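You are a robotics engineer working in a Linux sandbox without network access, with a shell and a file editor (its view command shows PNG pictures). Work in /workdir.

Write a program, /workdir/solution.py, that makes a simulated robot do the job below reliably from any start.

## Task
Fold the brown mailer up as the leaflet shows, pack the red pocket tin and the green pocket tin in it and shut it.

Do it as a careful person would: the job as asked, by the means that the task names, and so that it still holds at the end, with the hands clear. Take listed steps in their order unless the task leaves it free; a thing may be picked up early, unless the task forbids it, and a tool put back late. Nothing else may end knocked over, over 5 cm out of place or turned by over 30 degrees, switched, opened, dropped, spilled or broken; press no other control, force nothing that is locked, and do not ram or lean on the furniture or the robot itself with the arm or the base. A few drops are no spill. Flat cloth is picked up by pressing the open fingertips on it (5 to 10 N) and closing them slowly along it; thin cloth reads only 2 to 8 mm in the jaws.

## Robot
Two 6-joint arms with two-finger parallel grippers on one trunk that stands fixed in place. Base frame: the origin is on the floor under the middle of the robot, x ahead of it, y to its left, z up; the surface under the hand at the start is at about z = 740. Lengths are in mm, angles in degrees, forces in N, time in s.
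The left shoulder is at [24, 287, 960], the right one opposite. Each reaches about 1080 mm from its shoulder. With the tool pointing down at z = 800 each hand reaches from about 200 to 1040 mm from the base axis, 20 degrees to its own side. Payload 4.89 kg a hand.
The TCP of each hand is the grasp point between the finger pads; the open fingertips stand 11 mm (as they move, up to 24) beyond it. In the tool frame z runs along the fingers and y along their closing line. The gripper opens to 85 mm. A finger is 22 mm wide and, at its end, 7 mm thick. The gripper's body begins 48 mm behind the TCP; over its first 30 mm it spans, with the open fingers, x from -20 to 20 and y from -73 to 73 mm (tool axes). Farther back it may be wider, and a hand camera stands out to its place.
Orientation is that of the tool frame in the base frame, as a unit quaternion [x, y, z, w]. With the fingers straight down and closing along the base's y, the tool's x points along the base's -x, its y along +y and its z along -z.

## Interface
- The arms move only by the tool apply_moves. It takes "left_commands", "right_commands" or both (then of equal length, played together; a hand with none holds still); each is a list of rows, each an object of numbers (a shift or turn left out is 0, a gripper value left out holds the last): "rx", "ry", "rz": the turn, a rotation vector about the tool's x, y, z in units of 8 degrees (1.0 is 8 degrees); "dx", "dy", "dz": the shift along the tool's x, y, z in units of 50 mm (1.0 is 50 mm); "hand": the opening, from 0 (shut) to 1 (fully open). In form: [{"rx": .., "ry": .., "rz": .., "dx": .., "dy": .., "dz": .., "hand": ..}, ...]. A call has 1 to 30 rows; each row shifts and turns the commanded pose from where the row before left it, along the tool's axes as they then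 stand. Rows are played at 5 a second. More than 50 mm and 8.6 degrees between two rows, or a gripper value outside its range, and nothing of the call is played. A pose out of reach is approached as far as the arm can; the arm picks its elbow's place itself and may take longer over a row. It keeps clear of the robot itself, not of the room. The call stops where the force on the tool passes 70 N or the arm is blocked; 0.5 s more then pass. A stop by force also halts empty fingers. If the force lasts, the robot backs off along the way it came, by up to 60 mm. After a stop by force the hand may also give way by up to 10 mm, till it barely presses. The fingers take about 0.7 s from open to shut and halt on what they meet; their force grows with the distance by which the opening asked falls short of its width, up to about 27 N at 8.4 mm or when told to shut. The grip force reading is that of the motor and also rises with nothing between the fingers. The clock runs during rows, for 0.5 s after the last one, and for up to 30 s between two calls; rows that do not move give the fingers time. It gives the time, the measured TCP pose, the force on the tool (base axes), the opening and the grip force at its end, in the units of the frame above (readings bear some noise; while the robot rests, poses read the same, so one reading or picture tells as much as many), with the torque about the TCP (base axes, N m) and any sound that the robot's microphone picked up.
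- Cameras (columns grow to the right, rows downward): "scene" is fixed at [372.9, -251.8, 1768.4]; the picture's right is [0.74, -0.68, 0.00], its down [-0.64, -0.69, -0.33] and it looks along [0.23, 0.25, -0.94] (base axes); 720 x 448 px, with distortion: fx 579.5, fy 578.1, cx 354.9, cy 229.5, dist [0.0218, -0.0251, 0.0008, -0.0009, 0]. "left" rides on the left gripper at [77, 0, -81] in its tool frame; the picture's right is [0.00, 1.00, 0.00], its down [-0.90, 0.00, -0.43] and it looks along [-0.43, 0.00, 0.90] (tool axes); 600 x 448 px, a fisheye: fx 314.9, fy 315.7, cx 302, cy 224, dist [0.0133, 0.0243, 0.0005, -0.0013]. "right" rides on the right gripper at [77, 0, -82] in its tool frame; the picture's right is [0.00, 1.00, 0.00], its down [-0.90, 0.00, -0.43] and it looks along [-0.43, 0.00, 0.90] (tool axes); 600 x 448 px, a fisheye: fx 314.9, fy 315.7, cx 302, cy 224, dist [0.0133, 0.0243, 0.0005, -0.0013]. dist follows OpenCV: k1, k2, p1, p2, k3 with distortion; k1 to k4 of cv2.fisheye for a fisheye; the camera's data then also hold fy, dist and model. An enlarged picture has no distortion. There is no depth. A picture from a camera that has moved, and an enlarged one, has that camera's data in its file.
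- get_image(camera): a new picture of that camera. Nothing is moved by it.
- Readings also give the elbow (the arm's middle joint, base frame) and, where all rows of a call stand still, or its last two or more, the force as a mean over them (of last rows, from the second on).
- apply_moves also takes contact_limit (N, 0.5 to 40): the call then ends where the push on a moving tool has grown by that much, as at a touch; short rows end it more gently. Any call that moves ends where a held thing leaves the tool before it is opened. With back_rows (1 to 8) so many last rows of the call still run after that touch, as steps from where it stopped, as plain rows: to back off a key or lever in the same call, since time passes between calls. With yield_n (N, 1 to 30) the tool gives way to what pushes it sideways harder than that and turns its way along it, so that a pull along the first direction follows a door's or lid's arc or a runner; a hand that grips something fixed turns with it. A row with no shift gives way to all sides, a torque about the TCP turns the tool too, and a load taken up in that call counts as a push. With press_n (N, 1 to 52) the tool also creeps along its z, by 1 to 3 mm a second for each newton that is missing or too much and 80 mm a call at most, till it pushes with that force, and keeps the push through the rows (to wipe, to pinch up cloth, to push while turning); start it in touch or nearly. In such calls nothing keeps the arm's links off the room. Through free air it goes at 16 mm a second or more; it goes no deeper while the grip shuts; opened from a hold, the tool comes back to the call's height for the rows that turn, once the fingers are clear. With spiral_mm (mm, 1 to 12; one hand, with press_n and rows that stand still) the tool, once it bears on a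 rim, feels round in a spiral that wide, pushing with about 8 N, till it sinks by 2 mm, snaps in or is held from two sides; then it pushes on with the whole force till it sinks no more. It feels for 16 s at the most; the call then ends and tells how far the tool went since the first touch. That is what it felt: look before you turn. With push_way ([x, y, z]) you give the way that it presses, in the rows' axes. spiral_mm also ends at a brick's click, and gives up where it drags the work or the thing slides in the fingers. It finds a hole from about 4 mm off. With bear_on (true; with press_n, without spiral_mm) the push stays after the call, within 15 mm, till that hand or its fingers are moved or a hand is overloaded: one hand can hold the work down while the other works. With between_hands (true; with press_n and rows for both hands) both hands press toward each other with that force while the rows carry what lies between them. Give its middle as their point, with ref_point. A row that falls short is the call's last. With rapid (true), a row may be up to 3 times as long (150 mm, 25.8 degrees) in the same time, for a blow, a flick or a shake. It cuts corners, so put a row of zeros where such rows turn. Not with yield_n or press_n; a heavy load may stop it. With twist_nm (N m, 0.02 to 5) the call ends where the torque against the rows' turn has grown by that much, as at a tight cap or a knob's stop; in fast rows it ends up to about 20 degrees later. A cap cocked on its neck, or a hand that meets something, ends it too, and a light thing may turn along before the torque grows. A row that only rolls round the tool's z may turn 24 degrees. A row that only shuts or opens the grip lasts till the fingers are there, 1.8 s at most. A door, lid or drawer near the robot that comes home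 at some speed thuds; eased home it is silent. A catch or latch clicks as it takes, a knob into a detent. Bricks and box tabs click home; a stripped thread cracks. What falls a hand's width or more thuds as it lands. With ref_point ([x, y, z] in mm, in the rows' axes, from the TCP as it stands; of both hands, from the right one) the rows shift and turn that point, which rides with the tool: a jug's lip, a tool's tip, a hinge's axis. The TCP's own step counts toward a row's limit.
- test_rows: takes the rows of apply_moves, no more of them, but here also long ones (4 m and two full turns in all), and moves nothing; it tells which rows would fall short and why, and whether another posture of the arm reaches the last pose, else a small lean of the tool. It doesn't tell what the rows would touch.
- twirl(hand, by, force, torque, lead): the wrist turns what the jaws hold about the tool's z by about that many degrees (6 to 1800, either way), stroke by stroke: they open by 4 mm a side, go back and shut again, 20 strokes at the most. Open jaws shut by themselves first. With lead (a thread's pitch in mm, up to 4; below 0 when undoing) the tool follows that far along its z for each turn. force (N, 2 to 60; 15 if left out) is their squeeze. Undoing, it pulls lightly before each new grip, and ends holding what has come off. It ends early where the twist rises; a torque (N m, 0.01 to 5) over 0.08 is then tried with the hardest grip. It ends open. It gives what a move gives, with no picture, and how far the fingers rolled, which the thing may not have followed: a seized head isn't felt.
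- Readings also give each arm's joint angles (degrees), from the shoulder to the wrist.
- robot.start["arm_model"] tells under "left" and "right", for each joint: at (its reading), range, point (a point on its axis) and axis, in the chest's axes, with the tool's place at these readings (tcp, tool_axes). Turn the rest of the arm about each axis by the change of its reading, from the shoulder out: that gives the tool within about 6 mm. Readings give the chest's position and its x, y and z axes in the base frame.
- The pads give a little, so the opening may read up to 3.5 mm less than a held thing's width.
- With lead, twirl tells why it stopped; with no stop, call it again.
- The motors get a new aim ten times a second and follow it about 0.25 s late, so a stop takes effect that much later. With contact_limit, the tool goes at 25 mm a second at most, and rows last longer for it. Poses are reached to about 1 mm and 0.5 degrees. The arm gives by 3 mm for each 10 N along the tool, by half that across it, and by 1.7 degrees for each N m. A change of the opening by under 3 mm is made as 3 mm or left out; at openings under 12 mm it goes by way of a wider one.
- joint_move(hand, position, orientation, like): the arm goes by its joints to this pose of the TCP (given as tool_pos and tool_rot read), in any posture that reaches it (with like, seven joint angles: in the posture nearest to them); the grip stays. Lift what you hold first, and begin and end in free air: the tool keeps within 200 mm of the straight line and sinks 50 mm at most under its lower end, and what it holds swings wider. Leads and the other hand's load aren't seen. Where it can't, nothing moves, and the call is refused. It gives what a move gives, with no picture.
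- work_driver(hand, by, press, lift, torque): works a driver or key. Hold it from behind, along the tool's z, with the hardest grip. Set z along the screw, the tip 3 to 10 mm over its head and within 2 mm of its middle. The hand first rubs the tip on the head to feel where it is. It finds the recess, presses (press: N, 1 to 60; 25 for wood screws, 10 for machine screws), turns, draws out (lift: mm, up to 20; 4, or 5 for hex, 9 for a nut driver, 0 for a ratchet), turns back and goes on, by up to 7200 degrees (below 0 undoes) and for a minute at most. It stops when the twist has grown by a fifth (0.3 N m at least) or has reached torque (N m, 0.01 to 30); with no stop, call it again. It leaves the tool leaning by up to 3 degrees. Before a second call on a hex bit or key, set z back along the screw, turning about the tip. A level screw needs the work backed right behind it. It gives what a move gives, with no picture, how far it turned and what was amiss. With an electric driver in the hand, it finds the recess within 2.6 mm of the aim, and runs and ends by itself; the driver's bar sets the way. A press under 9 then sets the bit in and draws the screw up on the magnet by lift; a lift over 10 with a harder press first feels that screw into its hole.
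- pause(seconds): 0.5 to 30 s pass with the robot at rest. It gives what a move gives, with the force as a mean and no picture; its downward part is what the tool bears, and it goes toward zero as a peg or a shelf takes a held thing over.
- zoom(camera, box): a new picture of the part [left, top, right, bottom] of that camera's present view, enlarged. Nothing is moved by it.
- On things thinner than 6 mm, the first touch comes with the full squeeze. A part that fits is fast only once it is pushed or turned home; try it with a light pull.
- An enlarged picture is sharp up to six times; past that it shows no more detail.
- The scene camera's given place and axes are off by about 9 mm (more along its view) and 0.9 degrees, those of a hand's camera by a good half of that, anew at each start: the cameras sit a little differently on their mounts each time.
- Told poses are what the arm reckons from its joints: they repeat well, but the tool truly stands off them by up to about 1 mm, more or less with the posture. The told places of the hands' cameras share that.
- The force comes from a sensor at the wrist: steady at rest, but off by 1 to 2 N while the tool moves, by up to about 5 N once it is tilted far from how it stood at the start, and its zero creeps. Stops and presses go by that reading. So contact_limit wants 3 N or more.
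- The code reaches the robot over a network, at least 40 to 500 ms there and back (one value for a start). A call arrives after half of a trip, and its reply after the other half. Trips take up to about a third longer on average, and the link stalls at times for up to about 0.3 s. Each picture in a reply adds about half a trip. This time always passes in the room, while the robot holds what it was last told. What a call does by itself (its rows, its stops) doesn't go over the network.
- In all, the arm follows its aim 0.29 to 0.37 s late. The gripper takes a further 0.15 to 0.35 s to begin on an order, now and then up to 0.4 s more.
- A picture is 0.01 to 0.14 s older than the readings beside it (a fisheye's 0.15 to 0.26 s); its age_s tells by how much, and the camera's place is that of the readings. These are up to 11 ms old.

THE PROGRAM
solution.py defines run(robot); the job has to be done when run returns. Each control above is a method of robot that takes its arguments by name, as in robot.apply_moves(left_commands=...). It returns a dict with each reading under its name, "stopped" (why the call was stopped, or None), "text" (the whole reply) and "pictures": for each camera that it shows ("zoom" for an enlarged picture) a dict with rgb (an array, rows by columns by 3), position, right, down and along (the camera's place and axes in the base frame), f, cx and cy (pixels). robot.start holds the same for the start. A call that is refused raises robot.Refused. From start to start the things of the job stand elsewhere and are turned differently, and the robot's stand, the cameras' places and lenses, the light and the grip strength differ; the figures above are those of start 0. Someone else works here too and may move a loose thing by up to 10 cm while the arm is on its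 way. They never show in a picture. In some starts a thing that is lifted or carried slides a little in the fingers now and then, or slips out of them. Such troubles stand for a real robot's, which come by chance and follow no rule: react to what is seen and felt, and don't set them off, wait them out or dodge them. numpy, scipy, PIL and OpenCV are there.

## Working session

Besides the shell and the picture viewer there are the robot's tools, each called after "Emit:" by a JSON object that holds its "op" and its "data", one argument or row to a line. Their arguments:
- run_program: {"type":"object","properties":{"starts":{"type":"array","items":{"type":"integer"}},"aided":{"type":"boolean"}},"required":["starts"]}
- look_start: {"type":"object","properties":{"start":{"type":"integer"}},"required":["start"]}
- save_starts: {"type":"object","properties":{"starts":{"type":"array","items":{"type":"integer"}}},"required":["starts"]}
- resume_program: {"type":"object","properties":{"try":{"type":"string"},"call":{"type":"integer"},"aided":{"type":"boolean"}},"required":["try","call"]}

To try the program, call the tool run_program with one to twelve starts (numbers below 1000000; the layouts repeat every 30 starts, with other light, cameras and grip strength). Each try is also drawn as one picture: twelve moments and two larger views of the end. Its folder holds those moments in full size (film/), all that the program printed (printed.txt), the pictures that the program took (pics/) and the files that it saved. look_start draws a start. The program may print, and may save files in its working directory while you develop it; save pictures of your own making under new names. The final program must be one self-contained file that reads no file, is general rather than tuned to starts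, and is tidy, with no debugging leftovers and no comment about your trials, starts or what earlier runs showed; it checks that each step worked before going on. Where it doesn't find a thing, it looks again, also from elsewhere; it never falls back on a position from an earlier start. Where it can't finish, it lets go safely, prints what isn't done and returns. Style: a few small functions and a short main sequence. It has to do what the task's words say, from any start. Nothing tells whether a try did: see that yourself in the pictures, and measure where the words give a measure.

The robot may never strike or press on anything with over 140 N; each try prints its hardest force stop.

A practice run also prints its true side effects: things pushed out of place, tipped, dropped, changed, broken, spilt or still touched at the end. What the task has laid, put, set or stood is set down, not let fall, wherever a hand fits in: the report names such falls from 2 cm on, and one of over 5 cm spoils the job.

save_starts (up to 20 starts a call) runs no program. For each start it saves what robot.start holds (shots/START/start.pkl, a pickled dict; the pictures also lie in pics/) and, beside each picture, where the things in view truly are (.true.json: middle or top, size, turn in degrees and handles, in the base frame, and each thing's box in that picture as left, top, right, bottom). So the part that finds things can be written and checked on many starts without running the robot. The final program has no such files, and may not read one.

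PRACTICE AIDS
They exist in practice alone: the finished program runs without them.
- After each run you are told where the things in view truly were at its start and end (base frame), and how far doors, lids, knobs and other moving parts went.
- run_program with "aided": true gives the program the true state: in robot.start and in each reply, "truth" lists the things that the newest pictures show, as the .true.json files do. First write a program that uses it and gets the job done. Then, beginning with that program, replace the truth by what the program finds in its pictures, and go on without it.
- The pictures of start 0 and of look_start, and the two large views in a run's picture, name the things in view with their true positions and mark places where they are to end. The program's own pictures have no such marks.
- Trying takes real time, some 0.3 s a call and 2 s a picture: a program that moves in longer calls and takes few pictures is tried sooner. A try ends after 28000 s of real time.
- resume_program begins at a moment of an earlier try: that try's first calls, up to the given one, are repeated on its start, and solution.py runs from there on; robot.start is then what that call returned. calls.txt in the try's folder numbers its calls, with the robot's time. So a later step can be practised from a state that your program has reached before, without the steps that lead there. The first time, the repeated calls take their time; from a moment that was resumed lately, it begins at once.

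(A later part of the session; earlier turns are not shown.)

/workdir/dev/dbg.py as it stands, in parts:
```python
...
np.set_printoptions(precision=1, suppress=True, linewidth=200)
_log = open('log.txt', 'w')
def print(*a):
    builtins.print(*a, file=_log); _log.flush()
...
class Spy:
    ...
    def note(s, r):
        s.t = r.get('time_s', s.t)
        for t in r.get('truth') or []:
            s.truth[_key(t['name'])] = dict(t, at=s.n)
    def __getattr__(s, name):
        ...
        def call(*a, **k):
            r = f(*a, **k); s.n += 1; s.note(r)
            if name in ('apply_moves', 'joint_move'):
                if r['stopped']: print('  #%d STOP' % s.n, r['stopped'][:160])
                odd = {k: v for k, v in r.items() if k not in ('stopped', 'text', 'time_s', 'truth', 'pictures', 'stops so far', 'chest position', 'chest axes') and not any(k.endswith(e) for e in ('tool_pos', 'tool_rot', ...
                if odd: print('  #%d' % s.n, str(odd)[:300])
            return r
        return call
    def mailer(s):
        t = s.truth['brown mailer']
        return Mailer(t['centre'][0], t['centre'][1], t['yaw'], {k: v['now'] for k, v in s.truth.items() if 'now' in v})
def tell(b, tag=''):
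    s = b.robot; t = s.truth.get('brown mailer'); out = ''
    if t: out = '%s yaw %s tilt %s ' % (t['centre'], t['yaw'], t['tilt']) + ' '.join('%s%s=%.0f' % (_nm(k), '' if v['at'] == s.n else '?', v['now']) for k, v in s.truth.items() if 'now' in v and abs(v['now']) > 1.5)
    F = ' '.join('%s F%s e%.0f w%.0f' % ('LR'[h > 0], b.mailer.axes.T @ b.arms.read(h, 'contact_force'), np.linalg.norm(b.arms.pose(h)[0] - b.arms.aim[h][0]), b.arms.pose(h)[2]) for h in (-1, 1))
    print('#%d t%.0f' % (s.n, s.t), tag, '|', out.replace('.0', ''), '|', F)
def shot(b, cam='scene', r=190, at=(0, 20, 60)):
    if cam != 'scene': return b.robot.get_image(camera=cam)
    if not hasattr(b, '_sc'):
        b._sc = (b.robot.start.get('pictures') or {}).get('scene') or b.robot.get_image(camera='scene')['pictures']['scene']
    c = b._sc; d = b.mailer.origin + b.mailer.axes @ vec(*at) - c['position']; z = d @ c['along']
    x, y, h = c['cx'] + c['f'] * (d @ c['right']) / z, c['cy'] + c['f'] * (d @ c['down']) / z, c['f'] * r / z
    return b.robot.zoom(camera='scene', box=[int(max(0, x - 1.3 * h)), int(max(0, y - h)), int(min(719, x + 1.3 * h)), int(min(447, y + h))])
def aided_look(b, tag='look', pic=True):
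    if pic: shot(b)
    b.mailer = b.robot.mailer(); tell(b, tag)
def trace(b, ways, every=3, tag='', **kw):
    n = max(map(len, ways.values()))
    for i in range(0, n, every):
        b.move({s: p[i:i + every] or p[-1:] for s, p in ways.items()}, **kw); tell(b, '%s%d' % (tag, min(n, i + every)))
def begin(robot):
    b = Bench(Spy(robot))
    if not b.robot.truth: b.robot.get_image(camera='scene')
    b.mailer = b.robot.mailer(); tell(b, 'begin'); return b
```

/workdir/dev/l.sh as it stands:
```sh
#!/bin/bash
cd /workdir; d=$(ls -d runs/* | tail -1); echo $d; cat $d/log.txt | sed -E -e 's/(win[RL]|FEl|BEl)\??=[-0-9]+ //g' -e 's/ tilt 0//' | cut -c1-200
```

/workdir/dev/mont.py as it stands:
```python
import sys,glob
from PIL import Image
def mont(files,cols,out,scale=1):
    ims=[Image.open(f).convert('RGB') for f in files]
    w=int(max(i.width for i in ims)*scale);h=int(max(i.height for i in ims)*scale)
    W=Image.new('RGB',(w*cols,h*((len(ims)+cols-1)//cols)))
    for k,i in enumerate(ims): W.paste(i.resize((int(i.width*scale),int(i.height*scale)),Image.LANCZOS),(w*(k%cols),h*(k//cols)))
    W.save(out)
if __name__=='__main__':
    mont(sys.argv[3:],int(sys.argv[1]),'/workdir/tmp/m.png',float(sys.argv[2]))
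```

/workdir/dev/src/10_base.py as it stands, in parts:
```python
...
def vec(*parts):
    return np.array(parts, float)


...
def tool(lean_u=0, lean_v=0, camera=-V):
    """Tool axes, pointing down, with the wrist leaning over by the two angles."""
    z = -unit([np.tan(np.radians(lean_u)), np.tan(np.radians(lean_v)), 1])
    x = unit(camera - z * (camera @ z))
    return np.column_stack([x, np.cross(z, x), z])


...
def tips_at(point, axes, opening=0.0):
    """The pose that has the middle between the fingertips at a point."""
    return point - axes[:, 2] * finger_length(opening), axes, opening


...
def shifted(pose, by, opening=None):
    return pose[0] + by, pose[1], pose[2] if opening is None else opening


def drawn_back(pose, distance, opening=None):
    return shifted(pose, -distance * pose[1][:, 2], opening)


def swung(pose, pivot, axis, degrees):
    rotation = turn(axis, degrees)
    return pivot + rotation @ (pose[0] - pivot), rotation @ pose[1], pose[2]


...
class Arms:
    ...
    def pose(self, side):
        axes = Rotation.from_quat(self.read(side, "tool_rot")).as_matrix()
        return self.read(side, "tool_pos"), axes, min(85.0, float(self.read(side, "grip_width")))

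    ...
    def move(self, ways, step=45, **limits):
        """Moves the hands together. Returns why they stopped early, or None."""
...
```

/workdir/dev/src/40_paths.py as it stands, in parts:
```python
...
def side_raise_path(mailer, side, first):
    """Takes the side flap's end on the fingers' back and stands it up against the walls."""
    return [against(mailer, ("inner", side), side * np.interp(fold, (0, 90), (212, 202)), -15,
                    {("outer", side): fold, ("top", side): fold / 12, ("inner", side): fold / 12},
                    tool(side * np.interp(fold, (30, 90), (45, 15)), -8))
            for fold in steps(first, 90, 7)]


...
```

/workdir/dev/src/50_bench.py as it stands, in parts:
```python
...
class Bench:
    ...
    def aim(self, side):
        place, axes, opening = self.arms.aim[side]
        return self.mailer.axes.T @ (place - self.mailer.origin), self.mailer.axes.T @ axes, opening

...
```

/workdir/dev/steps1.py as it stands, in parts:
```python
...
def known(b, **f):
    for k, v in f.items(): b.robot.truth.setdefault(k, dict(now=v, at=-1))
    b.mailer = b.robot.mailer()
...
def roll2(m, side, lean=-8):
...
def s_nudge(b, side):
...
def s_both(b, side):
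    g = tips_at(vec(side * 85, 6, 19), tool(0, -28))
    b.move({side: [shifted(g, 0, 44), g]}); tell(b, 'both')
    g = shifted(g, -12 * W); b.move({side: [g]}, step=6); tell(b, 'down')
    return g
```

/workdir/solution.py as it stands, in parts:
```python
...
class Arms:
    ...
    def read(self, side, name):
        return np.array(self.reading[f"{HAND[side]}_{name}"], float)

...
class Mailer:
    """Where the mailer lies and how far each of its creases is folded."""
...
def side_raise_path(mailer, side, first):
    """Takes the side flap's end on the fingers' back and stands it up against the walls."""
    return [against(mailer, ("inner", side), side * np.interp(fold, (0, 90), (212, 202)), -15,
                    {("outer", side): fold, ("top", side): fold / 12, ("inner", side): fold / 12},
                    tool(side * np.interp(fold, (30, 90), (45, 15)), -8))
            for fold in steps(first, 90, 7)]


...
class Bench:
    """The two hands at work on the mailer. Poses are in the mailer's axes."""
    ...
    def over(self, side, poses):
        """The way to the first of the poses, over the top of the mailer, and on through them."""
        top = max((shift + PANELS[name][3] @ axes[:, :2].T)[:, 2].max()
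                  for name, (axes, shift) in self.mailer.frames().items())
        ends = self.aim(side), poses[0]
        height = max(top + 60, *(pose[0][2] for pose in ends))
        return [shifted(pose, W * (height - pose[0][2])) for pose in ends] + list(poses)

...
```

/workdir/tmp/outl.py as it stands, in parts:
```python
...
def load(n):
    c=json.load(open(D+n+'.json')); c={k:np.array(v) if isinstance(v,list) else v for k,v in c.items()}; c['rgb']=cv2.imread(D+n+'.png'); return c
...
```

```bash
cd /workdir; dev/l.sh
```

```text
runs/023_start9
#0 t206 begin | [613, -14, 742] yaw -88 topR=68 innR=112 outR=90 FEr=90 BEr=90 front=82 back=79 | L F[ 0.4  0.4 17.3] e0 w3 R F[ 1.5 -1.3  0. ] e0 w9
#1 t208 free | [614, -14, 742] yaw -88 topR=66 innR=114 outR=90 FEr=90 BEr=90 front=82 back=79 | L F[ 1.4  1.3 -0.7] e9 w40 R F[0.3 0.2 0. ] e1 w9
#2 t210 leaned | [614, -15, 741] yaw -88 topR=61 innR=113 outR=90 FEr=90 BEr=90 front=82 back=80 | L F[ 1.4  1.5 -0.3] e8 w40 R F[1.7 0.2 0.3] e1 w13
#3 t214 over | [616, -16, 744] yaw -90 tilt 1 topR=62 innR=113 outR=90 FEr=90 BEr=90 front=82 back=80 lid=-2 | L F[-0.7 -2.8  0.9] e8 w0 R F[ 2.2  0.8 -1.2] e1 w14
#4 t215 press6 | [622, -15, 746] yaw -93 tilt 3 topR=63 innR=114 outR=90 FEr=90 BEr=90 front=82 back=80 | L F[-0.3 -1.8 -0.2] e9 w0 R F[ 3.   0.2 -1.5] e1 w14
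#5 t216 press12 | [627, -16, 744] yaw -96 tilt 1 topR=63 innR=115 outR=90 FEr=90 BEr=90 front=82 back=80 | L F[-1.4 -2.4  0.8] e9 w0 R F[ 3.   0.3 -2.1] e1 w14
#6 t218 press18 | [626, -17, 742] yaw -96 topR=62 innR=115 outR=90 FEr=90 BEr=90 front=82 back=80 | L F[-1.6 -2.4 -0.2] e9 w0 R F[ 3.5  0.4 -1.4] e1 w14
#7 t219 press24 | [626, -17, 742] yaw -96 topR=62 innR=117 outR=90 FEr=90 BEr=90 front=82 back=80 | L F[-1.4 -2.7 -0.9] e9 w0 R F[ 3.   0.3 -1. ] e1 w14
#8 t221 clamp | [618, -16, 742] yaw -91 tilt 1 topR=62 innR=118 outR=90 FEr=90 BEr=90 front=82 back=80 lid=-7 | L F[-3.4 -5.1  0.5] e9 w0 R F[ 6.9  3.  -0.7] e2 w10
#9 t224 open | [622, -29, 741] yaw -93 topR=55 innR=99 outR=88 FEr=89 BEr=89 front=81 back=79 | L F[ 1.4 -2.6 -0.2] e9 w0 R F[ 1.3  0.2 -0.3] e3 w35
#12 t227 off | [622, -29, 742] yaw -93 topR=52 innR=97 outR=88 FEr=89 BEr=89 front=81 back=79 | L F[ 1.5 -3.1 -1.5] e9 w0 R F[ 1.2  0.4 -0.6] e3 w35
```

```bash
cd /workdir; cat >> dev/dbg.py <<'E'
def sync(b, *sides):
    for s in sides: b.arms.aim[s] = (*b.arms.pose(s)[:2], b.arms.aim[s][2])
E
cat dev/steps1.py - <<'E' | dev/b.sh
def run(robot):
    b = begin(robot); side = 1
    g = b.aim(-1); b.move({-1: [shifted(g, 12 * W, 40), drawn_back(g, 70, 40)]}); tell(b, 'free'); sync(b, -1)
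    m = b.mailer = b.robot.mailer(); b.arms.aim[1] = (*b.arms.aim[1][:2], 0)
    wk = swung(b.aim(1), vec(85, -10, 28), U, 20); b.move({1: [shifted(b.aim(1), 0, 13), shifted(wk, 0, 13)]}); tell(b, 'leaned')
    m = b.mailer = b.robot.mailer(); wk = shifted(b.aim(1), 0, 0)
    h = tips_at(vec(83, 22, 70), tool(-50, -5))
    b.move({-side: [shifted(drawn_back(h, 100), 30 * W), drawn_back(h, 15), h]}); tell(b, 'over')
    for d in (6, 12, 18, 24, 30):
        b.move({-side: [shifted(h, -d * W)]}); tell(b, 'press%d' % d)
    b.move({side: [wk]}); tell(b, 'clamp')
    b.move({side: [shifted(wk, 0, 35)]}); tell(b, 'open'); shot(b)
    b.move({-side: [h, drawn_back(h, 60)]}); tell(b, 'off'); shot(b)
E
```

```text
(no output)
```

Emit:
{"op": "resume_program", "data": {
  "try": "022_start9",
  "call": 70,
  "aided": true
}}

```text
start 9: the program ran to its end; ended at 228 s after 14 calls; force stops 0; side effects: sample mailer right side is still touched; sample mailer right inner is still touched; picture: runs/024_start9/film.png
truly, at the start (base frame, mm): brown mailer middle [554.0, -14.0, 741.0], turned -87.0 degrees; red pocket tin middle [617.0, 267.0, 749.0], turned 150.0 degrees; brown mailer inside top [558.0, -14.0, 743.0], turned -87.0 degrees; green pocket tin middle [742.0, -205.0, 749.0], turned -35.0 degrees; brown mailer right inner wall middle [562.0, -203.0, 741.0], turned to -0.0 degrees (shut 90.0, open 0.0); brown mailer right wall top middle [561.0, -169.0, 741.0], turned to -0.0 degrees (shut 90.0, open 0.0); brown mailer right outer wall middle [559.0, -134.0, 741.0], turned to -0.0 degrees (shut 90.0, open 0.0); brown mailer right front ear middle [477.0, -125.0, 741.0], turned to -0.0 degrees (shut 90.0, open 0.0); brown mailer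 left inner wall middle [546.0, 174.0, 741.0], turned to -0.0 degrees (shut 90.0, open 0.0); brown mailer left wall top middle [547.0, 140.0, 741.0], turned to -0.0 degrees (shut 90.0, open 0.0); brown mailer left back ear middle [631.0, 97.0, 741.0], turned to 0.0 degrees (shut 90.0, open 0.0); brown mailer right back ear middle [640.0, -118.0, 741.0], turned to 0.0 degrees (shut 90.0, open 0.0); brown mailer left lid wing middle [714.0, 93.0, 741.0], turned to 0.0 degrees (shut 90.0, open 0.0); brown mailer left outer wall middle [549.0, 106.0, 741.0], turned to -0.0 degrees (shut 90.0, open 0.0); brown mailer front wall middle [472.0, -18.0, 741.0], turned to -0.0 degrees (shut 90.0, open 0.0); brown mailer right lid wing middle [723.0, -107.0, 741.0], turned to 0.0 degrees (shut 90.0, open 0.0)
truly, at the end (base frame, mm): brown mailer middle [624.0, -27.0, 741.0], turned -94.0 degrees; red pocket tin middle [617.0, 267.0, 749.0], turned 150.0 degrees; brown mailer inside top [628.0, -28.0, 743.0], turned -94.0 degrees; green pocket tin middle [742.0, -205.0, 749.0], turned -35.0 degrees; brown mailer right front ear middle [584.0, -110.0, 775.0], turned to 89.0 degrees (shut 90.0, open 0.0); brown mailer right inner wall middle [619.0, -96.0, 782.0], turned to 95.0 degrees (shut 90.0, open 0.0); brown mailer right wall top middle [618.0, -115.0, 807.0], turned to 55.0 degrees (shut 90.0, open 0.0); brown mailer right outer wall middle [618.0, -116.0, 773.0], turned to 88.1 degrees (shut 90.0, open 0.0); brown mailer right back ear middle [652.0, -115.0, 775.0], turned to 89.0 degrees (shut 90.0, open 0.0); brown mailer lid middle [695.0, -32.0, 853.0], turned to -1.0 degrees (shut 90.0, open 0.0); brown mailer front wall middle [568.0, -23.0, 772.0], turned to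 80.9 degrees (shut 90.0, open 0.0); brown mailer tuck flap middle [709.0, -33.0, 929.0], turned to 1.0 degrees (shut 90.0, open 0.0); brown mailer back wall middle [681.0, -31.0, 773.0], turned to 80.4 degrees (shut 90.0, open 0.0); brown mailer right lid wing middle [686.0, -132.0, 853.0], turned to 6.7 degrees (shut 90.0, open 0.0); brown mailer left lid wing middle [702.0, 68.0, 853.0], turned to 0.9 degrees (shut 90.0, open 0.0); brown mailer left back ear middle [665.0, 60.0, 775.0], turned to 77.8 degrees (shut 90.0, open 0.0)
truly, parts that move: brown mailer right inner wall turns from 90 (shut) to 0 (open) degrees: -0 at the start, -0 to 113.1 on the way, 95 at the end; brown mailer right wall top turns from 90 (shut) to 0 (open) degrees: -0 at the start, -0 to 72.4 on the way, 55 at the end; brown mailer right outer wall turns from 90 (shut) to 0 (open) degrees: -0 at the start, -0 to 90 on the way, 88.1 at the end; brown mailer right front ear turns from 90 (shut) to 0 (open) degrees: -0 at the start, -0 to 89.5 on the way, 89 at the end; brown mailer left inner wall turns from 90 (shut) to 0 (open) degrees: -0 at the start, -0 to -0 on the way, -0 at the end; brown mailer left wall top turns from 90 (shut) to 0 (open) degrees: -0 at the start, -0.2 to -0 on the way, -0.2 at the end; brown mailer left back ear turns from 90 (shut) to 0 (open) degrees: 0 at the start, 0 to 87.9 on the way, 77.8 at the end; brown mailer right back ear turns from 90 (shut) to 0 (open) degrees: 0 at the start, 0 to 90 on the way, 89 at the end
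```

```bash
cd /workdir; dev/l.sh
```

```text
runs/024_start9
#0 t206 begin | [613, -14, 742] yaw -88 topR=68 innR=112 outR=90 FEr=90 BEr=90 front=82 back=79 | L F[ 0.4  0.4 17.3] e0 w3 R F[ 1.5 -1.3  0. ] e0 w9
#1 t207 free | [614, -14, 742] yaw -88 topR=67 innR=113 outR=90 FEr=90 BEr=90 front=82 back=79 | L F[ 1.3  1.4 -0.5] e9 w40 R F[ 0.3  0.2 -0.5] e1 w9
#2 t210 leaned | [614, -15, 741] yaw -88 topR=61 innR=113 outR=90 FEr=90 BEr=90 front=82 back=79 | L F[ 1.4  0.9 -0.6] e0 w40 R F[1.5 1.2 1.1] e1 w13
#3 t213 over | [613, -15, 742] yaw -88 topR=61 innR=113 outR=90 FEr=90 BEr=90 front=82 back=80 | L F[ 0.8 -1.9 -2.2] e1 w0 R F[ 0.5  0.3 -0.7] e1 w14
#4 t214 press6 | [613, -15, 742] yaw -88 topR=63 innR=111 outR=90 FEr=89 BEr=89 front=81 back=80 | L F[-0.7 -3.   3.2] e3 w0 R F[ 1.8  0.5 -0.4] e1 w14
#5 t216 press12 | [614, -15, 742] yaw -88 topR=66 innR=108 outR=90 FEr=89 BEr=89 front=81 back=80 | L F[-1.3 -4.2 15.4] e8 w0 R F[ 2.   1.1 -1.1] e1 w14
#6 t217 press18 | [614, -15, 742] yaw -88 topR=71 innR=103 outR=89 FEr=89 BEr=89 front=81 back=80 | L F[-2.2 -5.7 25.5] e13 w0 R F[ 3.   1.8 -1.5] e1 w14
#7 t218 press24 | [614, -15, 742] yaw -88 tilt 1 topR=72 innR=102 outR=89 FEr=89 BEr=89 front=81 back=80 | L F[-4.9 -6.5 36.2] e18 w0 R F[ 4.3  2.5 -2.1] e1 w14
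#8 t219 press30 | [614, -15, 743] yaw -88 tilt 1 topR=72 innR=102 outR=89 FEr=89 BEr=89 front=81 back=80 | L F[-5.6 -8.1 45.6] e23 w0 R F[ 4.6  2.7 -2.1] e1 w14
#9 t221 clamp | [614, -15, 742] yaw -88 topR=71 innR=105 outR=90 FEr=89 BEr=90 front=81 back=80 | L F[-6.2 -7.9 46.8] e23 w0 R F[ 4.7  3.2 -0.5] e1 w12
#10 t224 open | [618, -28, 741] yaw -89 topR=61 innR=100 outR=89 FEr=89 BEr=89 front=81 back=80 | L F[-0.3 -1.9 -2.6] e1 w0 R F[1.6 0.3 0. ] e3 w36
#13 t228 off | [624, -27, 742] yaw -94 topR=55 innR=95 outR=88 FEr=89 BEr=89 front=81 back=80 | L F[ 1.5 -2.8 -1.2] e1 w0 R F[ 1.1  0.7 -0.8] e2 w36
```

```bash
cd /workdir; cat dev/steps1.py - <<'E' | dev/b.sh
def run(robot):
    b = begin(robot); side = 1
    b.arms.aim[-1] = (*b.arms.aim[-1][:2], 0); b.arms.aim[1] = (*b.arms.aim[1][:2], 13)
    wk = shifted(b.aim(1), -12 * W); h = b.aim(-1)
    b.move({1: [wk]}); tell(b, 'deep')
    for d in (2, 4, 6, 8, 10):
        b.move({1: [shifted(wk, d * U)]}); tell(b, 'out%d' % d)
    for d in (6, 12):
        b.move({-1: [shifted(h, -d * W)]}); tell(b, 'press%d' % d)
    b.move({1: [shifted(wk, 0, 30)]}); tell(b, 'open'); shot(b)
    b.move({-1: [shifted(h, 20 * W), drawn_back(h, 60)]}); tell(b, 'off'); shot(b)
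E
```

```text
(no output)
```

Emit:
{"op": "resume_program", "data": {
  "try": "024_start9",
  "call": 76,
  "aided": true
}}

```text
start 9: the program ran to its end; ended at 234 s after 13 calls; force stops 0; side effects: sample mailer right side is still touched; sample mailer right inner is still touched; picture: runs/025_start9/film.png
truly, at the start (base frame, mm): brown mailer middle [554.0, -14.0, 741.0], turned -87.0 degrees; red pocket tin middle [617.0, 267.0, 749.0], turned 150.0 degrees; brown mailer inside top [558.0, -14.0, 743.0], turned -87.0 degrees; green pocket tin middle [742.0, -205.0, 749.0], turned -35.0 degrees; brown mailer right inner wall middle [562.0, -203.0, 741.0], turned to -0.0 degrees (shut 90.0, open 0.0); brown mailer right wall top middle [561.0, -169.0, 741.0], turned to -0.0 degrees (shut 90.0, open 0.0); brown mailer right outer wall middle [559.0, -134.0, 741.0], turned to -0.0 degrees (shut 90.0, open 0.0); brown mailer right front ear middle [477.0, -125.0, 741.0], turned to -0.0 degrees (shut 90.0, open 0.0); brown mailer left inner wall middle [546.0, 174.0, 741.0], turned to -0.0 degrees (shut 90.0, open 0.0); brown mailer left wall top middle [547.0, 140.0, 741.0], turned to -0.0 degrees (shut 90.0, open 0.0); brown mailer left back ear middle [631.0, 97.0, 741.0], turned to 0.0 degrees (shut 90.0, open 0.0); brown mailer right back ear middle [640.0, -118.0, 741.0], turned to 0.0 degrees (shut 90.0, open 0.0); brown mailer left lid wing middle [714.0, 93.0, 741.0], turned to 0.0 degrees (shut 90.0, open 0.0); brown mailer left outer wall middle [549.0, 106.0, 741.0], turned to -0.0 degrees (shut 90.0, open 0.0); brown mailer front wall middle [472.0, -18.0, 741.0], turned to -0.0 degrees (shut 90.0, open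 0.0); brown mailer right lid wing middle [723.0, -107.0, 741.0], turned to 0.0 degrees (shut 90.0, open 0.0)
truly, at the end (base frame, mm): brown mailer middle [617.0, -23.0, 741.0], turned -90.0 degrees; red pocket tin middle [617.0, 267.0, 749.0], turned 150.0 degrees; brown mailer inside top [621.0, -23.0, 743.0], turned -90.0 degrees; green pocket tin middle [742.0, -205.0, 749.0], turned -35.0 degrees; brown mailer right front ear middle [583.0, -108.0, 775.0], turned to 89.2 degrees (shut 90.0, open 0.0); brown mailer right inner wall middle [617.0, -95.0, 780.0], turned to 99.8 degrees (shut 90.0, open 0.0); brown mailer right outer wall middle [617.0, -112.0, 773.0], turned to 88.8 degrees (shut 90.0, open 0.0); brown mailer right wall top middle [617.0, -109.0, 806.0], turned to 59.0 degrees (shut 90.0, open 0.0); brown mailer lid middle [689.0, -23.0, 853.0], turned to -1.4 degrees (shut 90.0, open 0.0); brown mailer right back ear middle [651.0, -108.0, 775.0], turned to 89.2 degrees (shut 90.0, open 0.0); brown mailer front wall middle [560.0, -23.0, 772.0], turned to 80.8 degrees (shut 90.0, open 0.0); brown mailer back wall middle [674.0, -23.0, 773.0], turned to 80.2 degrees (shut 90.0, open 0.0); brown mailer tuck flap middle [703.0, -23.0, 929.0], turned to 1.0 degrees (shut 90.0, open 0.0); brown mailer right lid wing middle [686.0, -123.0, 853.0], turned to 6.7 degrees (shut 90.0, open 0.0); brown mailer left lid wing middle [688.0, 77.0, 853.0], turned to 0.9 degrees (shut 90.0, open 0.0); brown mailer left back ear middle [652.0, 67.0, 775.0], turned to 77.9 degrees (shut 90.0, open 0.0)
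truly, parts that move: brown mailer right inner wall turns from 90 (shut) to 0 (open) degrees: -0 at the start, -0 to 113.1 on the way, 99.8 at the end; brown mailer right wall top turns from 90 (shut) to 0 (open) degrees: -0 at the start, -0 to 71.9 on the way, 59 at the end; brown mailer right outer wall turns from 90 (shut) to 0 (open) degrees: -0 at the start, -0 to 90 on the way, 88.8 at the end; brown mailer right front ear turns from 90 (shut) to 0 (open) degrees: -0 at the start, -0 to 89.5 on the way, 89.2 at the end; brown mailer left inner wall turns from 90 (shut) to 0 (open) degrees: -0 at the start, -0 to -0 on the way, -0 at the end; brown mailer left wall top turns from 90 (shut) to 0 (open) degrees: -0 at the start, -0.2 to -0 on the way, -0.2 at the end; brown mailer left back ear turns from 90 (shut) to 0 (open) degrees: 0 at the start, 0 to 87.9 on the way, 77.9 at the end; brown mailer right back ear turns from 90 (shut) to 0 (open) degrees: 0 at the start, 0 to 90 on the way, 89.2 at the end
```

```bash
cd /workdir; dev/l.sh
```

```text
runs/025_start9
#0 t217 begin | [614, -15, 742] yaw -88 FEr=89 topR=71 innR=103 outR=89 BEr=89 back=80 front=81 | L F[-2.2 -5.7 25.5] e0 w0 R F[ 3.   1.8 -1.5] e0 w14
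#1 t219 deep | [614, -15, 742] yaw -88 FEr=89 topR=72 innR=102 outR=89 BEr=89 back=80 front=81 | L F[-1.4 -6.1 25.9] e0 w0 R F[1.2 0.4 6.7] e4 w14
  #2 STOP stopped in row 1 (right hand): the held thing left the tool; the commanded pose is now the measured one
  #2 {'stopped in row 1 (right hand)': 'the held thing left the tool; the commanded pose is now the measured one'}
#2 t221 out2 | [613, -16, 742] yaw -88 FEr=89 topR=70 innR=105 outR=90 BEr=90 back=80 front=81 | L F[ 0.7 -2.9  0.5] e0 w0 R F[ 0.9  0.2 -0.3] e0 w14
#3 t222 out4 | [613, -19, 741] yaw -87 FEr=89 topR=70 innR=106 outR=90 BEr=90 back=80 front=81 | L F[ 1.2 -2.8 -2.5] e2 w0 R F[ 0.4  0.7 -0.3] e1 w14
#4 t223 out6 | [613, -21, 742] yaw -87 FEr=89 topR=69 innR=106 outR=90 BEr=89 back=80 front=81 | L F[ 1.3 -2.8 -2.7] e1 w0 R F[ 0.5 -0.  -0.7] e1 w14
#5 t224 out8 | [613, -23, 742] yaw -87 FEr=89 topR=69 innR=106 outR=90 BEr=89 back=80 front=81 | L F[ 1.2 -2.6 -2.6] e1 w0 R F[ 0.2  0.6 -0.7] e0 w14
#6 t226 out10 | [613, -25, 742] yaw -87 FEr=89 topR=69 innR=107 outR=90 BEr=89 back=80 front=81 | L F[ 1.6 -3.  -2.6] e1 w0 R F[ 0.2  0.4 -0.5] e0 w14
#7 t227 press6 | [613, -25, 742] yaw -87 FEr=89 topR=69 innR=107 outR=90 BEr=89 back=80 front=81 | L F[ 1.3 -3.  -2. ] e1 w0 R F[ 0.1  0.5 -0.3] e0 w14
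#8 t228 press12 | [613, -25, 742] yaw -87 FEr=89 topR=69 innR=107 outR=90 BEr=89 back=80 front=81 | L F[ 0.7 -2.4 -1.1] e1 w0 R F[ 0.   0.3 -0.1] e0 w14
#9 t230 open | [616, -23, 741] yaw -89 FEr=89 topR=59 innR=100 outR=89 BEr=89 back=80 front=81 | L F[ 0.1 -2.2 -1.3] e1 w0 R F[0.7 0.4 0. ] e0 w30
#12 t233 off | [617, -23, 741] yaw -90 FEr=89 topR=59 innR=100 outR=89 BEr=89 back=80 front=81 | L F[ 1.4 -2.5 -1.6] e1 w0 R F[ 1.2  0.5 -0.3] e1 w30
```

```bash
cd /workdir; python3 - <<'E'
s=open('/workdir/dev/dbg.py').read()
s=s.replace("def begin(robot):\n    b = Bench(Spy(robot))\n","""def begin(robot):
    b = Bench(Spy(robot)); b.robot.bench = b
    if STATE:
        st = pickle.loads(STATE); b.arms.aim = st['aim']; b.robot.n = st['n']; b.robot.truth = st['truth'] | b.robot.truth
        for k, v in st.get('more', {}).items(): setattr(b, k, v)
        if 'mailer' in st and not b.robot.truth: b.mailer = Mailer(*st['mailer']); return b
""")
s=s.replace("            r = f(*a, **k); s.n += 1; s.note(r)\n","""            r = f(*a, **k); s.n += 1; s.note(r)
            b = s.__dict__.get('bench')
            if b:
                _states[s.n] = dict(n=s.n, aim=dict(b.arms.aim), truth=dict(s.truth), **({'mailer': (b.mailer.x, b.mailer.y, b.mailer.yaw, dict(b.mailer.folds))} if b.mailer else {}))
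                pickle.dump(_states, open('states.pkl', 'wb'))
""")
s=s.replace("_log = open(","_states = {}\n_log = open(")
open('/workdir/dev/dbg.py','w').write(s)
E
cat > dev/b.sh <<'E'
#!/bin/bash
# usage: b.sh [run call] < tail
cd /workdir; { cat dev/src/*.py; python3 - "$@" <<'P'
import sys,pickle,glob
a=sys.argv[1:]
if not a: print('STATE = None')
else:
    d=glob.glob('runs/%03d_*'%int(a[0]))[0]; f=glob.glob(d+'/**/states.pkl',recursive=True)
    st=pickle.load(open(f[0],'rb'))[int(a[1])]
    print('STATE = %r'%pickle.dumps(st))
P
cat dev/dbg.py -; } > solution.py; python3 -m py_compile solution.py
E
cat dev/steps1.py - <<'E' | dev/b.sh
def run(robot):
    b = begin(robot); b.robot.n = 52; known(b, front=68, back=66); side = 1
    s_nudge(b, -1); aided_look(b, pic=False); g = s_both(b, -1)
    for d in (5, 10, 15):
        b.move({-1: [shifted(g, -d * W)]}); tell(b, 'deeper')
    b.move({-1: [shifted(g, -1 * W)]})
    aided_look(b); m = b.mailer
    g = b.aim(-side)
    P = side_raise_path(m, side, 15)
    b.move({-side: [swung(shifted(g, 3 * W), vec(-side * 88, 0, 0), V, -side * 9)], side: b.over(side, [shifted(P[0], side * 40 * U)])})
    b.move({side: [P[0]]}, step=20); tell(b, 'under')
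    b.move({-side: [g]})
    b.move({side: P}); tell(b, 'raised')
    P = roll2(m, side)
    b.move({side: P[:8]}); tell(b, 'roll'); trace(b, {side: P[8:]}, 3, 'roll'); shot(b)
    b.move({side: [shifted(P[-1], 0, 35)]}); tell(b, 'open'); shot(b)
E
```

```text
(no output)
```

Emit:
{"op": "resume_program", "data": {
  "try": "017_start9",
  "call": 52,
  "aided": true
}}

```text
start 9: the program ran to its end; ended at 214 s after 25 calls; force stops 0; side effects: sample mailer left front ear is still touched; sample mailer left back ear is still touched; picture: runs/026_start9/film.png
truly, at the start (base frame, mm): brown mailer middle [554.0, -14.0, 741.0], turned -87.0 degrees; red pocket tin middle [617.0, 267.0, 749.0], turned 150.0 degrees; brown mailer inside top [558.0, -14.0, 743.0], turned -87.0 degrees; green pocket tin middle [742.0, -205.0, 749.0], turned -35.0 degrees; brown mailer right inner wall middle [562.0, -203.0, 741.0], turned to -0.0 degrees (shut 90.0, open 0.0); brown mailer right wall top middle [561.0, -169.0, 741.0], turned to -0.0 degrees (shut 90.0, open 0.0); brown mailer right outer wall middle [559.0, -134.0, 741.0], turned to -0.0 degrees (shut 90.0, open 0.0); brown mailer right front ear middle [477.0, -125.0, 741.0], turned to -0.0 degrees (shut 90.0, open 0.0); brown mailer left inner wall middle [546.0, 174.0, 741.0], turned to -0.0 degrees (shut 90.0, open 0.0); brown mailer left wall top middle [547.0, 140.0, 741.0], turned to -0.0 degrees (shut 90.0, open 0.0); brown mailer left back ear middle [631.0, 97.0, 741.0], turned to 0.0 degrees (shut 90.0, open 0.0); brown mailer right back ear middle [640.0, -118.0, 741.0], turned to 0.0 degrees (shut 90.0, open 0.0); brown mailer left lid wing middle [714.0, 93.0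, 741.0], turned to 0.0 degrees (shut 90.0, open 0.0); brown mailer left outer wall middle [549.0, 106.0, 741.0], turned to -0.0 degrees (shut 90.0, open 0.0); brown mailer front wall middle [472.0, -18.0, 741.0], turned to -0.0 degrees (shut 90.0, open 0.0); brown mailer right lid wing middle [723.0, -107.0, 741.0], turned to 0.0 degrees (shut 90.0, open 0.0)
truly, at the end (base frame, mm): brown mailer middle [613.0, -10.0, 742.0], turned -87.0 degrees; red pocket tin middle [617.0, 267.0, 749.0], turned 150.0 degrees; brown mailer inside top [617.0, -10.0, 743.0], turned -87.0 degrees; green pocket tin middle [742.0, -205.0, 749.0], turned -35.0 degrees; brown mailer left front ear middle [581.0, 73.0, 771.0], turned to 90.1 degrees (shut 90.0, open 0.0); brown mailer right front ear middle [588.0, -102.0, 771.0], turned to 77.1 degrees (shut 90.0, open 0.0); brown mailer left back ear middle [639.0, 76.0, 772.0], turned to 90.1 degrees (shut 90.0, open 0.0); brown mailer left outer wall middle [607.0, 110.0, 742.0], turned to 0.7 degrees (shut 90.0, open 0.0); brown mailer right back ear middle [648.0, -100.0, 772.0], turned to 74.2 degrees (shut 90.0, open 0.0); brown mailer right outer wall middle [619.0, -130.0, 742.0], turned to 0.0 degrees (shut 90.0, open 0.0); brown mailer left wall top middle [605.0, 144.0, 742.0], turned to 1.2 degrees (shut 90.0, open 0.0); brown mailer right wall top middle [620.0, -165.0, 742.0], turned to 11.7 degrees (shut 90.0, open 0.0); brown mailer right lid wing middle [670.0, -108.0, 854.0], turned to 6.7 degrees (shut 90.0, open 0.0); brown mailer front wall middle [562.0, -13.0, 773.0], turned to 91.0 degrees (shut 90.0, open 0.0); brown mailer back wall middle [665.0, -8.0, 773.0], turned to 88.1 degrees (shut 90.0, open 0.0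); brown mailer left lid wing middle [663.0, 92.0, 854.0], turned to 0.9 degrees (shut 90.0, open 0.0)
truly, parts that move: brown mailer right inner wall turns from 90 (shut) to 0 (open) degrees: -0 at the start, -0 to 8.6 on the way, 8.6 at the end; brown mailer right wall top turns from 90 (shut) to 0 (open) degrees: -0 at the start, -0 to 11.7 on the way, 11.7 at the end; brown mailer right outer wall turns from 90 (shut) to 0 (open) degrees: -0 at the start, -0.1 to 4.9 on the way, 0 at the end; brown mailer right front ear turns from 90 (shut) to 0 (open) degrees: -0 at the start, -0 to 89.6 on the way, 77.1 at the end; brown mailer left inner wall turns from 90 (shut) to 0 (open) degrees: -0 at the start, -0 to 1.1 on the way, 1 at the end; brown mailer left wall top turns from 90 (shut) to 0 (open) degrees: -0 at the start, -0.3 to 1.4 on the way, 1.2 at the end; brown mailer left back ear turns from 90 (shut) to 0 (open) degrees: 0 at the start, 0 to 90.2 on the way, 90.1 at the end; brown mailer right back ear turns from 90 (shut) to 0 (open) degrees: 0 at the start, 0 to 74.5 on the way, 74.2 at the end
```

```bash
cd /workdir; dev/l.sh; ls runs/026*
```

```text
runs/026_start9
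#0 t163 begin | [616, -8, 741] yaw -86 BEr=74 FEr=77 | L F[1.1 0.2 0.2] e0 w0 R F[ 0.3 -0.1  0.3] e0 w0
#53 t169 back in | [617, -12, 742] yaw -84 BEr=74 FEr=77 front=68 back=75 | L F[ 0.9  4.  20.3] e13 w3 R F[ 0.3 -0.  -0.4] e1 w0
#54 t173 front in | [613, -11, 742] yaw -87 BEr=74 FEr=77 front=83 back=75 | L F[ 0.4 -1.4 14.1] e7 w3 R F[ 0.7  0.2 -0.2] e1 w0
#55 t176 rest | [612, -10, 741] yaw -87 BEr=74 FEr=77 front=79 back=75 | L F[0.5 1.4 0.4] e1 w44 R F[0.7 0.3 0.1] e0 w0
#55 t176 look | [612, -10, 741] yaw -87 BEr=74 FEr=77 front=79 back=75 | L F[0.5 1.4 0.4] e1 w44 R F[0.7 0.3 0.1] e0 w0
#56 t178 both | [611, -13, 742] yaw -88 BEr=74 FEr=77 front=79 back=74 | L F[ 1.1  1.3 -0.9] e1 w3 R F[0.4 0.2 0. ] e0 w0
#57 t180 down | [611, -13, 742] yaw -88 BEr=74 FEr=77 front=80 back=76 | L F[ 0.5 -5.3 23.2] e12 w3 R F[ 0.6 -0.   0. ] e1 w0
#58 t181 deeper | [611, -13, 742] yaw -88 BEr=74 FEr=77 front=89 back=84 | L F[ 2.2 -4.  16.4] e9 w3 R F[ 0.6 -0.   0. ] e1 w0
#59 t183 deeper | [612, -13, 742] yaw -88 BEr=74 FEr=77 front=93 back=89 | L F[ 1.6 -2.9 19.1] e11 w3 R F[ 0.4 -0.   0. ] e1 w0
#60 t184 deeper | [612, -13, 742] yaw -88 BEr=74 FEr=77 front=93 back=89 | L F[ 2.5 -3.5 28. ] e15 w3 R F[ 0.5 -0.2  0.2] e1 w0
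#63 t185 look | [612, -11, 742] yaw -88 tilt 1 BEr=74 FEr=77 front=93 back=89 | L F[1.8 1.3 1.3] e2 w3 R F[ 0.3 -0.2  0. ] e0 w0
#65 t192 under | [613, -9, 758] yaw -87 tilt 9 BEr?=74 FEr?=77 outL=7 front=93 back=89 | L F[ 1.4 -0.   0. ] e2 w3 R F[0.8 0.6 0.1] e1 w0
#67 t197 raised | [613, -10, 742] yaw -87 innR?=9 topR?=10 BEr=74 FEr=77 outR?=5 front=91 back=88 | L F[1.  0.6 2. ] e3 w3 R F[0.8 0.3 0. ] e1 w0
#68 t200 roll | [613, -10, 742] yaw -87 innR?=9 topR?=10 BEr=74 FEr=77 outR?=5 front=91 back=88 | L F[1.1 0.7 1.2] e2 w3 R F[0.7 0.3 0.5] e2 w46
#69 t202 roll3 | [613, -10, 742] yaw -87 innR?=9 topR?=10 BEr=74 FEr=82 front=91 back=88 | L F[1.3 0.8 1. ] e2 w3 R F[ 0.7  0.1 -0.1] e1 w46
#70 t204 roll6 | [613, -10, 742] yaw -87 innR?=9 topR=12 BEr=74 FEr=84 front=91 back=88 | L F[0.6 0.9 0.9] e2 w3 R F[0.9 0.2 0.4] e2 w46
#71 t205 roll9 | [613, -10, 742] yaw -87 innR?=9 topR=12 BEr=74 FEr=84 front=91 back=88 | L F[0.2 0.7 0.6] e2 w3 R F[ 0.6 -0.3 -0.2] e2 w36
#72 t207 roll12 | [613, -10, 742] yaw -87 innR?=9 topR=12 BEr=74 FEr=85 front=91 back=88 | L F[0.6 0.8 0.7] e2 w3 R F[ 0.6  0.1 -0.3] e1 w27
#73 t209 roll15 | [613, -10, 742] yaw -87 innR?=9 topR=12 BEr=74 FEr=84 front=91 back=88 | L F[0.6 0.9 1.4] e2 w3 R F[0.  0.  0.1] e2 w17
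#74 t210 roll17 | [613, -10, 742] yaw -87 innR?=9 topR=12 BEr=74 FEr=90 front=91 back=88 | L F[-0.5  1.4  0.8] e2 w3 R F[ 1.6 -0.4 -0.4] e2 w3
#76 t213 open | [613, -10, 742] yaw -87 innR?=9 topR=12 BEr=74 FEr=77 front=91 back=88 | L F[0.8 0.7 0.7] e2 w3 R F[-0.3 -0.2 -0.4] e1 w35
calls.txt
film
film.png
log.txt
pics
printed.txt
solution.py
states.pkl
```

```bash
cd /workdir; sed -i 's/np.interp(fold, (0, 90), (212, 202)), -15/200, -12/' dev/src/40_paths.py; cat dev/steps1.py - <<'E' | dev/b.sh 26 63
def run(robot):
    b = begin(robot); side = 1; m = b.mailer
    g = b.aim(-side)
    P = side_raise_path(m, side, 15)
    b.move({-side: [swung(shifted(g, 1 * W), vec(-side * 88, 0, 0), V, -side * 10)], side: b.over(side, [shifted(P[0], side * 50 * U)])})
    b.move({side: [P[0]]}, step=20); tell(b, 'under')
    b.move({-side: [shifted(g, -6 * W)]}); tell(b, 'down')
    b.move({side: P}); tell(b, 'raised')
    P = roll2(m, side)
    b.move({side: P[:8]}); tell(b, 'roll'); trace(b, {side: P[8:]}, 3, 'roll'); shot(b)
    b.move({side: [shifted(P[-1], 0, 35)]}); tell(b, 'open'); shot(b)
E
```

```text
(no output)
```

Emit:
{"op": "resume_program", "data": {
  "try": "026_start9",
  "call": 63,
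  "aided": true
}}

```text
start 9: the program ran to its end; ended at 215 s after 15 calls; force stops 0; side effects: sample mailer left front ear is still touched; sample mailer left back ear is still touched; sample mailer left side is still touched; picture: runs/027_start9/film.png
truly, at the start (base frame, mm): brown mailer middle [554.0, -14.0, 741.0], turned -87.0 degrees; red pocket tin middle [617.0, 267.0, 749.0], turned 150.0 degrees; brown mailer inside top [558.0, -14.0, 743.0], turned -87.0 degrees; green pocket tin middle [742.0, -205.0, 749.0], turned -35.0 degrees; brown mailer right inner wall middle [562.0, -203.0, 741.0], turned to -0.0 degrees (shut 90.0, open 0.0); brown mailer right wall top middle [561.0, -169.0, 741.0], turned to -0.0 degrees (shut 90.0, open 0.0); brown mailer right outer wall middle [559.0, -134.0, 741.0], turned to -0.0 degrees (shut 90.0, open 0.0); brown mailer right front ear middle [477.0, -125.0, 741.0], turned to -0.0 degrees (shut 90.0, open 0.0); brown mailer left inner wall middle [546.0, 174.0, 741.0], turned to -0.0 degrees (shut 90.0, open 0.0); brown mailer left wall top middle [547.0, 140.0, 741.0], turned to -0.0 degrees (shut 90.0, open 0.0); brown mailer left back ear middle [631.0, 97.0, 741.0], turned to 0.0 degrees (shut 90.0, open 0.0); brown mailer right back ear middle [640.0, -118.0, 741.0], turned to 0.0 degrees (shut 90.0, open 0.0); brown mailer left lid wing middle [714.0, 93.0, 741.0], turned to 0.0 degrees (shut 90.0, open 0.0); brown mailer left outer wall middle [549.0, 106.0, 741.0], turned to -0.0 degrees (shut 90.0, open 0.0); brown mailer front wall middle [472.0, -18.0, 741.0], turned to -0.0 degrees (shut 90.0, open 0.0); brown mailer right lid wing middle [723.0, -107.0, 741.0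], turned to 0.0 degrees (shut 90.0, open 0.0)
truly, at the end (base frame, mm): brown mailer middle [614.0, -11.0, 742.0], turned -87.0 degrees; red pocket tin middle [617.0, 267.0, 749.0], turned 150.0 degrees; brown mailer inside top [618.0, -10.0, 743.0], turned -87.0 degrees; green pocket tin middle [742.0, -205.0, 749.0], turned -35.0 degrees; brown mailer left front ear middle [582.0, 73.0, 770.0], turned to 90.4 degrees (shut 90.0, open 0.0); brown mailer right front ear middle [591.0, -97.0, 771.0], turned to 89.4 degrees (shut 90.0, open 0.0); brown mailer left back ear middle [639.0, 75.0, 772.0], turned to 90.3 degrees (shut 90.0, open 0.0); brown mailer left outer wall middle [608.0, 109.0, 742.0], turned to 0.8 degrees (shut 90.0, open 0.0); brown mailer right back ear middle [648.0, -100.0, 772.0], turned to 74.2 degrees (shut 90.0, open 0.0); brown mailer right outer wall middle [620.0, -130.0, 742.0], turned to 0.0 degrees (shut 90.0, open 0.0); brown mailer left wall top middle [606.0, 144.0, 742.0], turned to 0.6 degrees (shut 90.0, open 0.0); brown mailer right wall top middle [622.0, -165.0, 743.0], turned to 22.6 degrees (shut 90.0, open 0.0); brown mailer right lid wing middle [668.0, -108.0, 854.0], turned to 6.7 degrees (shut 90.0, open 0.0); brown mailer front wall middle [564.0, -13.0, 773.0], turned to 92.7 degrees (shut 90.0, open 0.0); brown mailer back wall middle [666.0, -8.0, 773.0], turned to 89.7 degrees (shut 90.0, open 0.0); brown mailer left lid wing middle [660.0, 92.0, 854.0], turned to 0.9 degrees (shut 90.0, open 0.0)
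truly, parts that move: brown mailer right inner wall turns from 90 (shut) to 0 (open) degrees: -0 at the start, -0 to 10.5 on the way, 10.5 at the end; brown mailer right wall top turns from 90 (shut) to 0 (open) degrees: -0 at the start, -0 to 22.6 on the way, 22.6 at the end; brown mailer right outer wall turns from 90 (shut) to 0 (open) degrees: -0 at the start, -0.1 to 2.6 on the way, 0 at the end; brown mailer right front ear turns from 90 (shut) to 0 (open) degrees: -0 at the start, -0 to 89.4 on the way, 89.4 at the end; brown mailer left inner wall turns from 90 (shut) to 0 (open) degrees: -0 at the start, -0 to 0.4 on the way, 0.4 at the end; brown mailer left wall top turns from 90 (shut) to 0 (open) degrees: -0 at the start, -0.3 to 0.6 on the way, 0.6 at the end; brown mailer left back ear turns from 90 (shut) to 0 (open) degrees: 0 at the start, 0 to 90.4 on the way, 90.3 at the end; brown mailer right back ear turns from 90 (shut) to 0 (open) degrees: 0 at the start, 0 to 74.5 on the way, 74.2 at the end
```

```bash
cd /workdir; dev/l.sh
```

```text
runs/027_start9
#63 t186 begin | [612, -11, 742] yaw -88 tilt 1 BEr?=74 FEr?=77 front?=93 back?=89 | L F[2.2 1.2 1.4] e2 w3 R F[ 0.4 -0.1  0.2] e0 w0
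#65 t192 under | [613, -9, 758] yaw -87 tilt 10 BEr?=74 FEr?=77 outL=9 front=93 back=89 | L F[0.9 0.5 0.6] e2 w3 R F[ 0.9  1.2 -0.2] e1 w0
#66 t194 down | [614, -11, 743] yaw -87 tilt 1 innR=10 topR=12 BEr?=74 FEr=77 outR=3 front=92 back=89 | L F[-1.5  2.7 11.1] e7 w3 R F[ 1.9  0.9 -1.2] e0 w0
#67 t198 raised | [614, -11, 742] yaw -87 innR?=10 topR?=12 BEr=74 FEr=77 outR?=3 front=93 back=89 | L F[ 0.8  1.8 11.3] e7 w3 R F[ 0.4  0.4 -0.1] e2 w0
#68 t200 roll | [614, -11, 742] yaw -87 innR?=10 topR?=12 BEr=74 FEr=77 outR?=3 front=93 back=90 | L F[ 0.8  1.9 11.8] e7 w3 R F[ 0.8 -0.1  0.2] e2 w46
#69 t202 roll3 | [614, -11, 741] yaw -87 innR?=10 topR?=12 BEr=74 FEr=80 front=93 back=90 | L F[ 0.7  1.4 11.7] e7 w3 R F[ 2.9 -0.1  2.5] e2 w47
#70 t204 roll6 | [614, -11, 742] yaw -87 innR?=10 topR=23 BEr=74 FEr=84 front=93 back=90 | L F[ 0.7  1.8 10.4] e7 w3 R F[2.3 0.5 0.7] e1 w46
#71 t206 roll9 | [614, -10, 742] yaw -87 innR?=10 topR=23 BEr=74 FEr=86 front=93 back=90 | L F[-0.7  1.4 11.2] e7 w3 R F[ 0.3 -0.2 -0.1] e1 w37
#72 t207 roll12 | [614, -10, 742] yaw -87 innR?=10 topR=23 BEr=74 FEr=86 front=93 back=90 | L F[-0.6  1.4 12.3] e7 w3 R F[ 0.1 -0.  -0.1] e2 w27
#73 t209 roll15 | [614, -10, 742] yaw -87 innR?=10 topR=23 BEr=74 FEr=86 front=93 back=90 | L F[ 0.2  1.4 12. ] e7 w3 R F[-0.1 -0.3 -0.1] e1 w17
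#74 t210 roll17 | [614, -10, 742] yaw -87 innR?=10 topR=23 BEr=74 FEr=89 front=93 back=90 | L F[-0.2  1.1 10.3] e7 w3 R F[ 0.8 -0.6 -0.4] e2 w3
#77 t214 open | [614, -11, 742] yaw -87 innR?=10 topR=23 BEr=74 FEr=89 front=93 back=90 | L F[ 0.4  1.  10.7] e7 w3 R F[ 0.9 -0.1 -0.4] e1 w35
```

```bash
cd /workdir; ls runs/027_start9/film; python3 dev/mont.py 3 0.6 $(ls runs/027_start9/film/*.png | sed -n '1,6p')
```

```text
00_163s.png
01_173s.png
02_173s.png
03_183s.png
04_183s.png
05_192s.png
06_192s.png
07_204s.png
08_204s.png
09_211s.png
10_211s.png
11_215s.png
```

View /workdir/tmp/m.png

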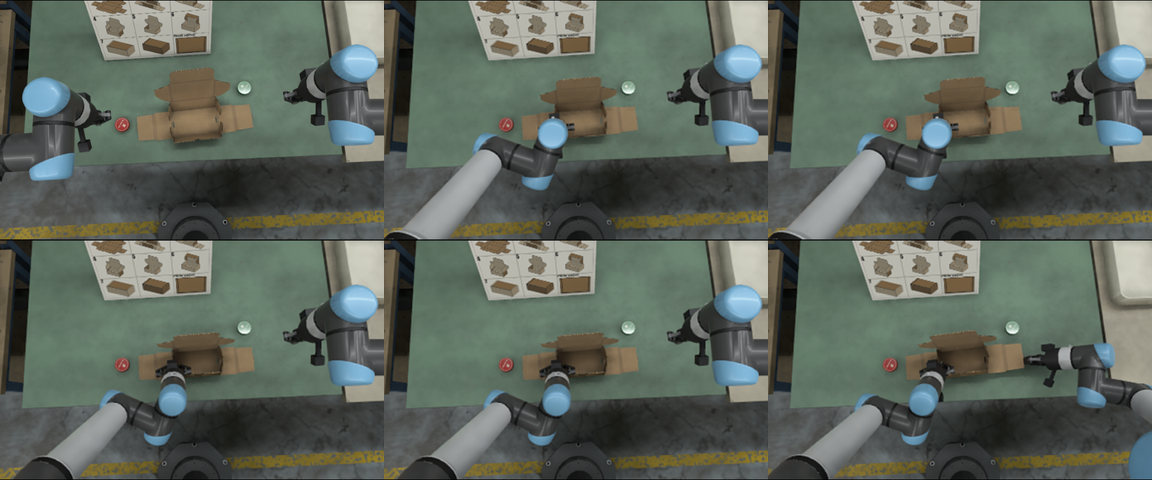

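```bash
cd /workdir
cat dev/steps1.py - <<'E' | dev/b.sh 26 56
def run(robot):
    b = begin(robot); side = 1; m = b.mailer
    g = b.aim(-side)
    P = side_raise_path(m, side, 15)
    b.move({-side: [swung(g, vec(-side * 88, 0, 0), V, -side * 10)], side: b.over(side, [shifted(P[0], side * 50 * U)])})
    b.move({side: [P[0]]}, step=20); tell(b, 'under')
    b.move({-side: [shifted(g, -4 * W)]}); tell(b, 'down')
    b.move({side: P}); tell(b, 'raised')
    b.move({-side: [shifted(g, -23 * W)]}, step=6); tell(b, 'upright')
    b.move({-side: [shifted(g, -18 * W)]}); b.mailer = m = b.robot.mailer(); tell(b, 'eased')
    P = roll2(m, side)
    b.move({side: P[:8]}); tell(b, 'roll'); trace(b, {side: P[8:]}, 3, 'roll'); shot(b)
    b.move({side: [shifted(P[-1], 0, 35)]}); tell(b, 'open'); shot(b)
E
```

```text
(no output)
```

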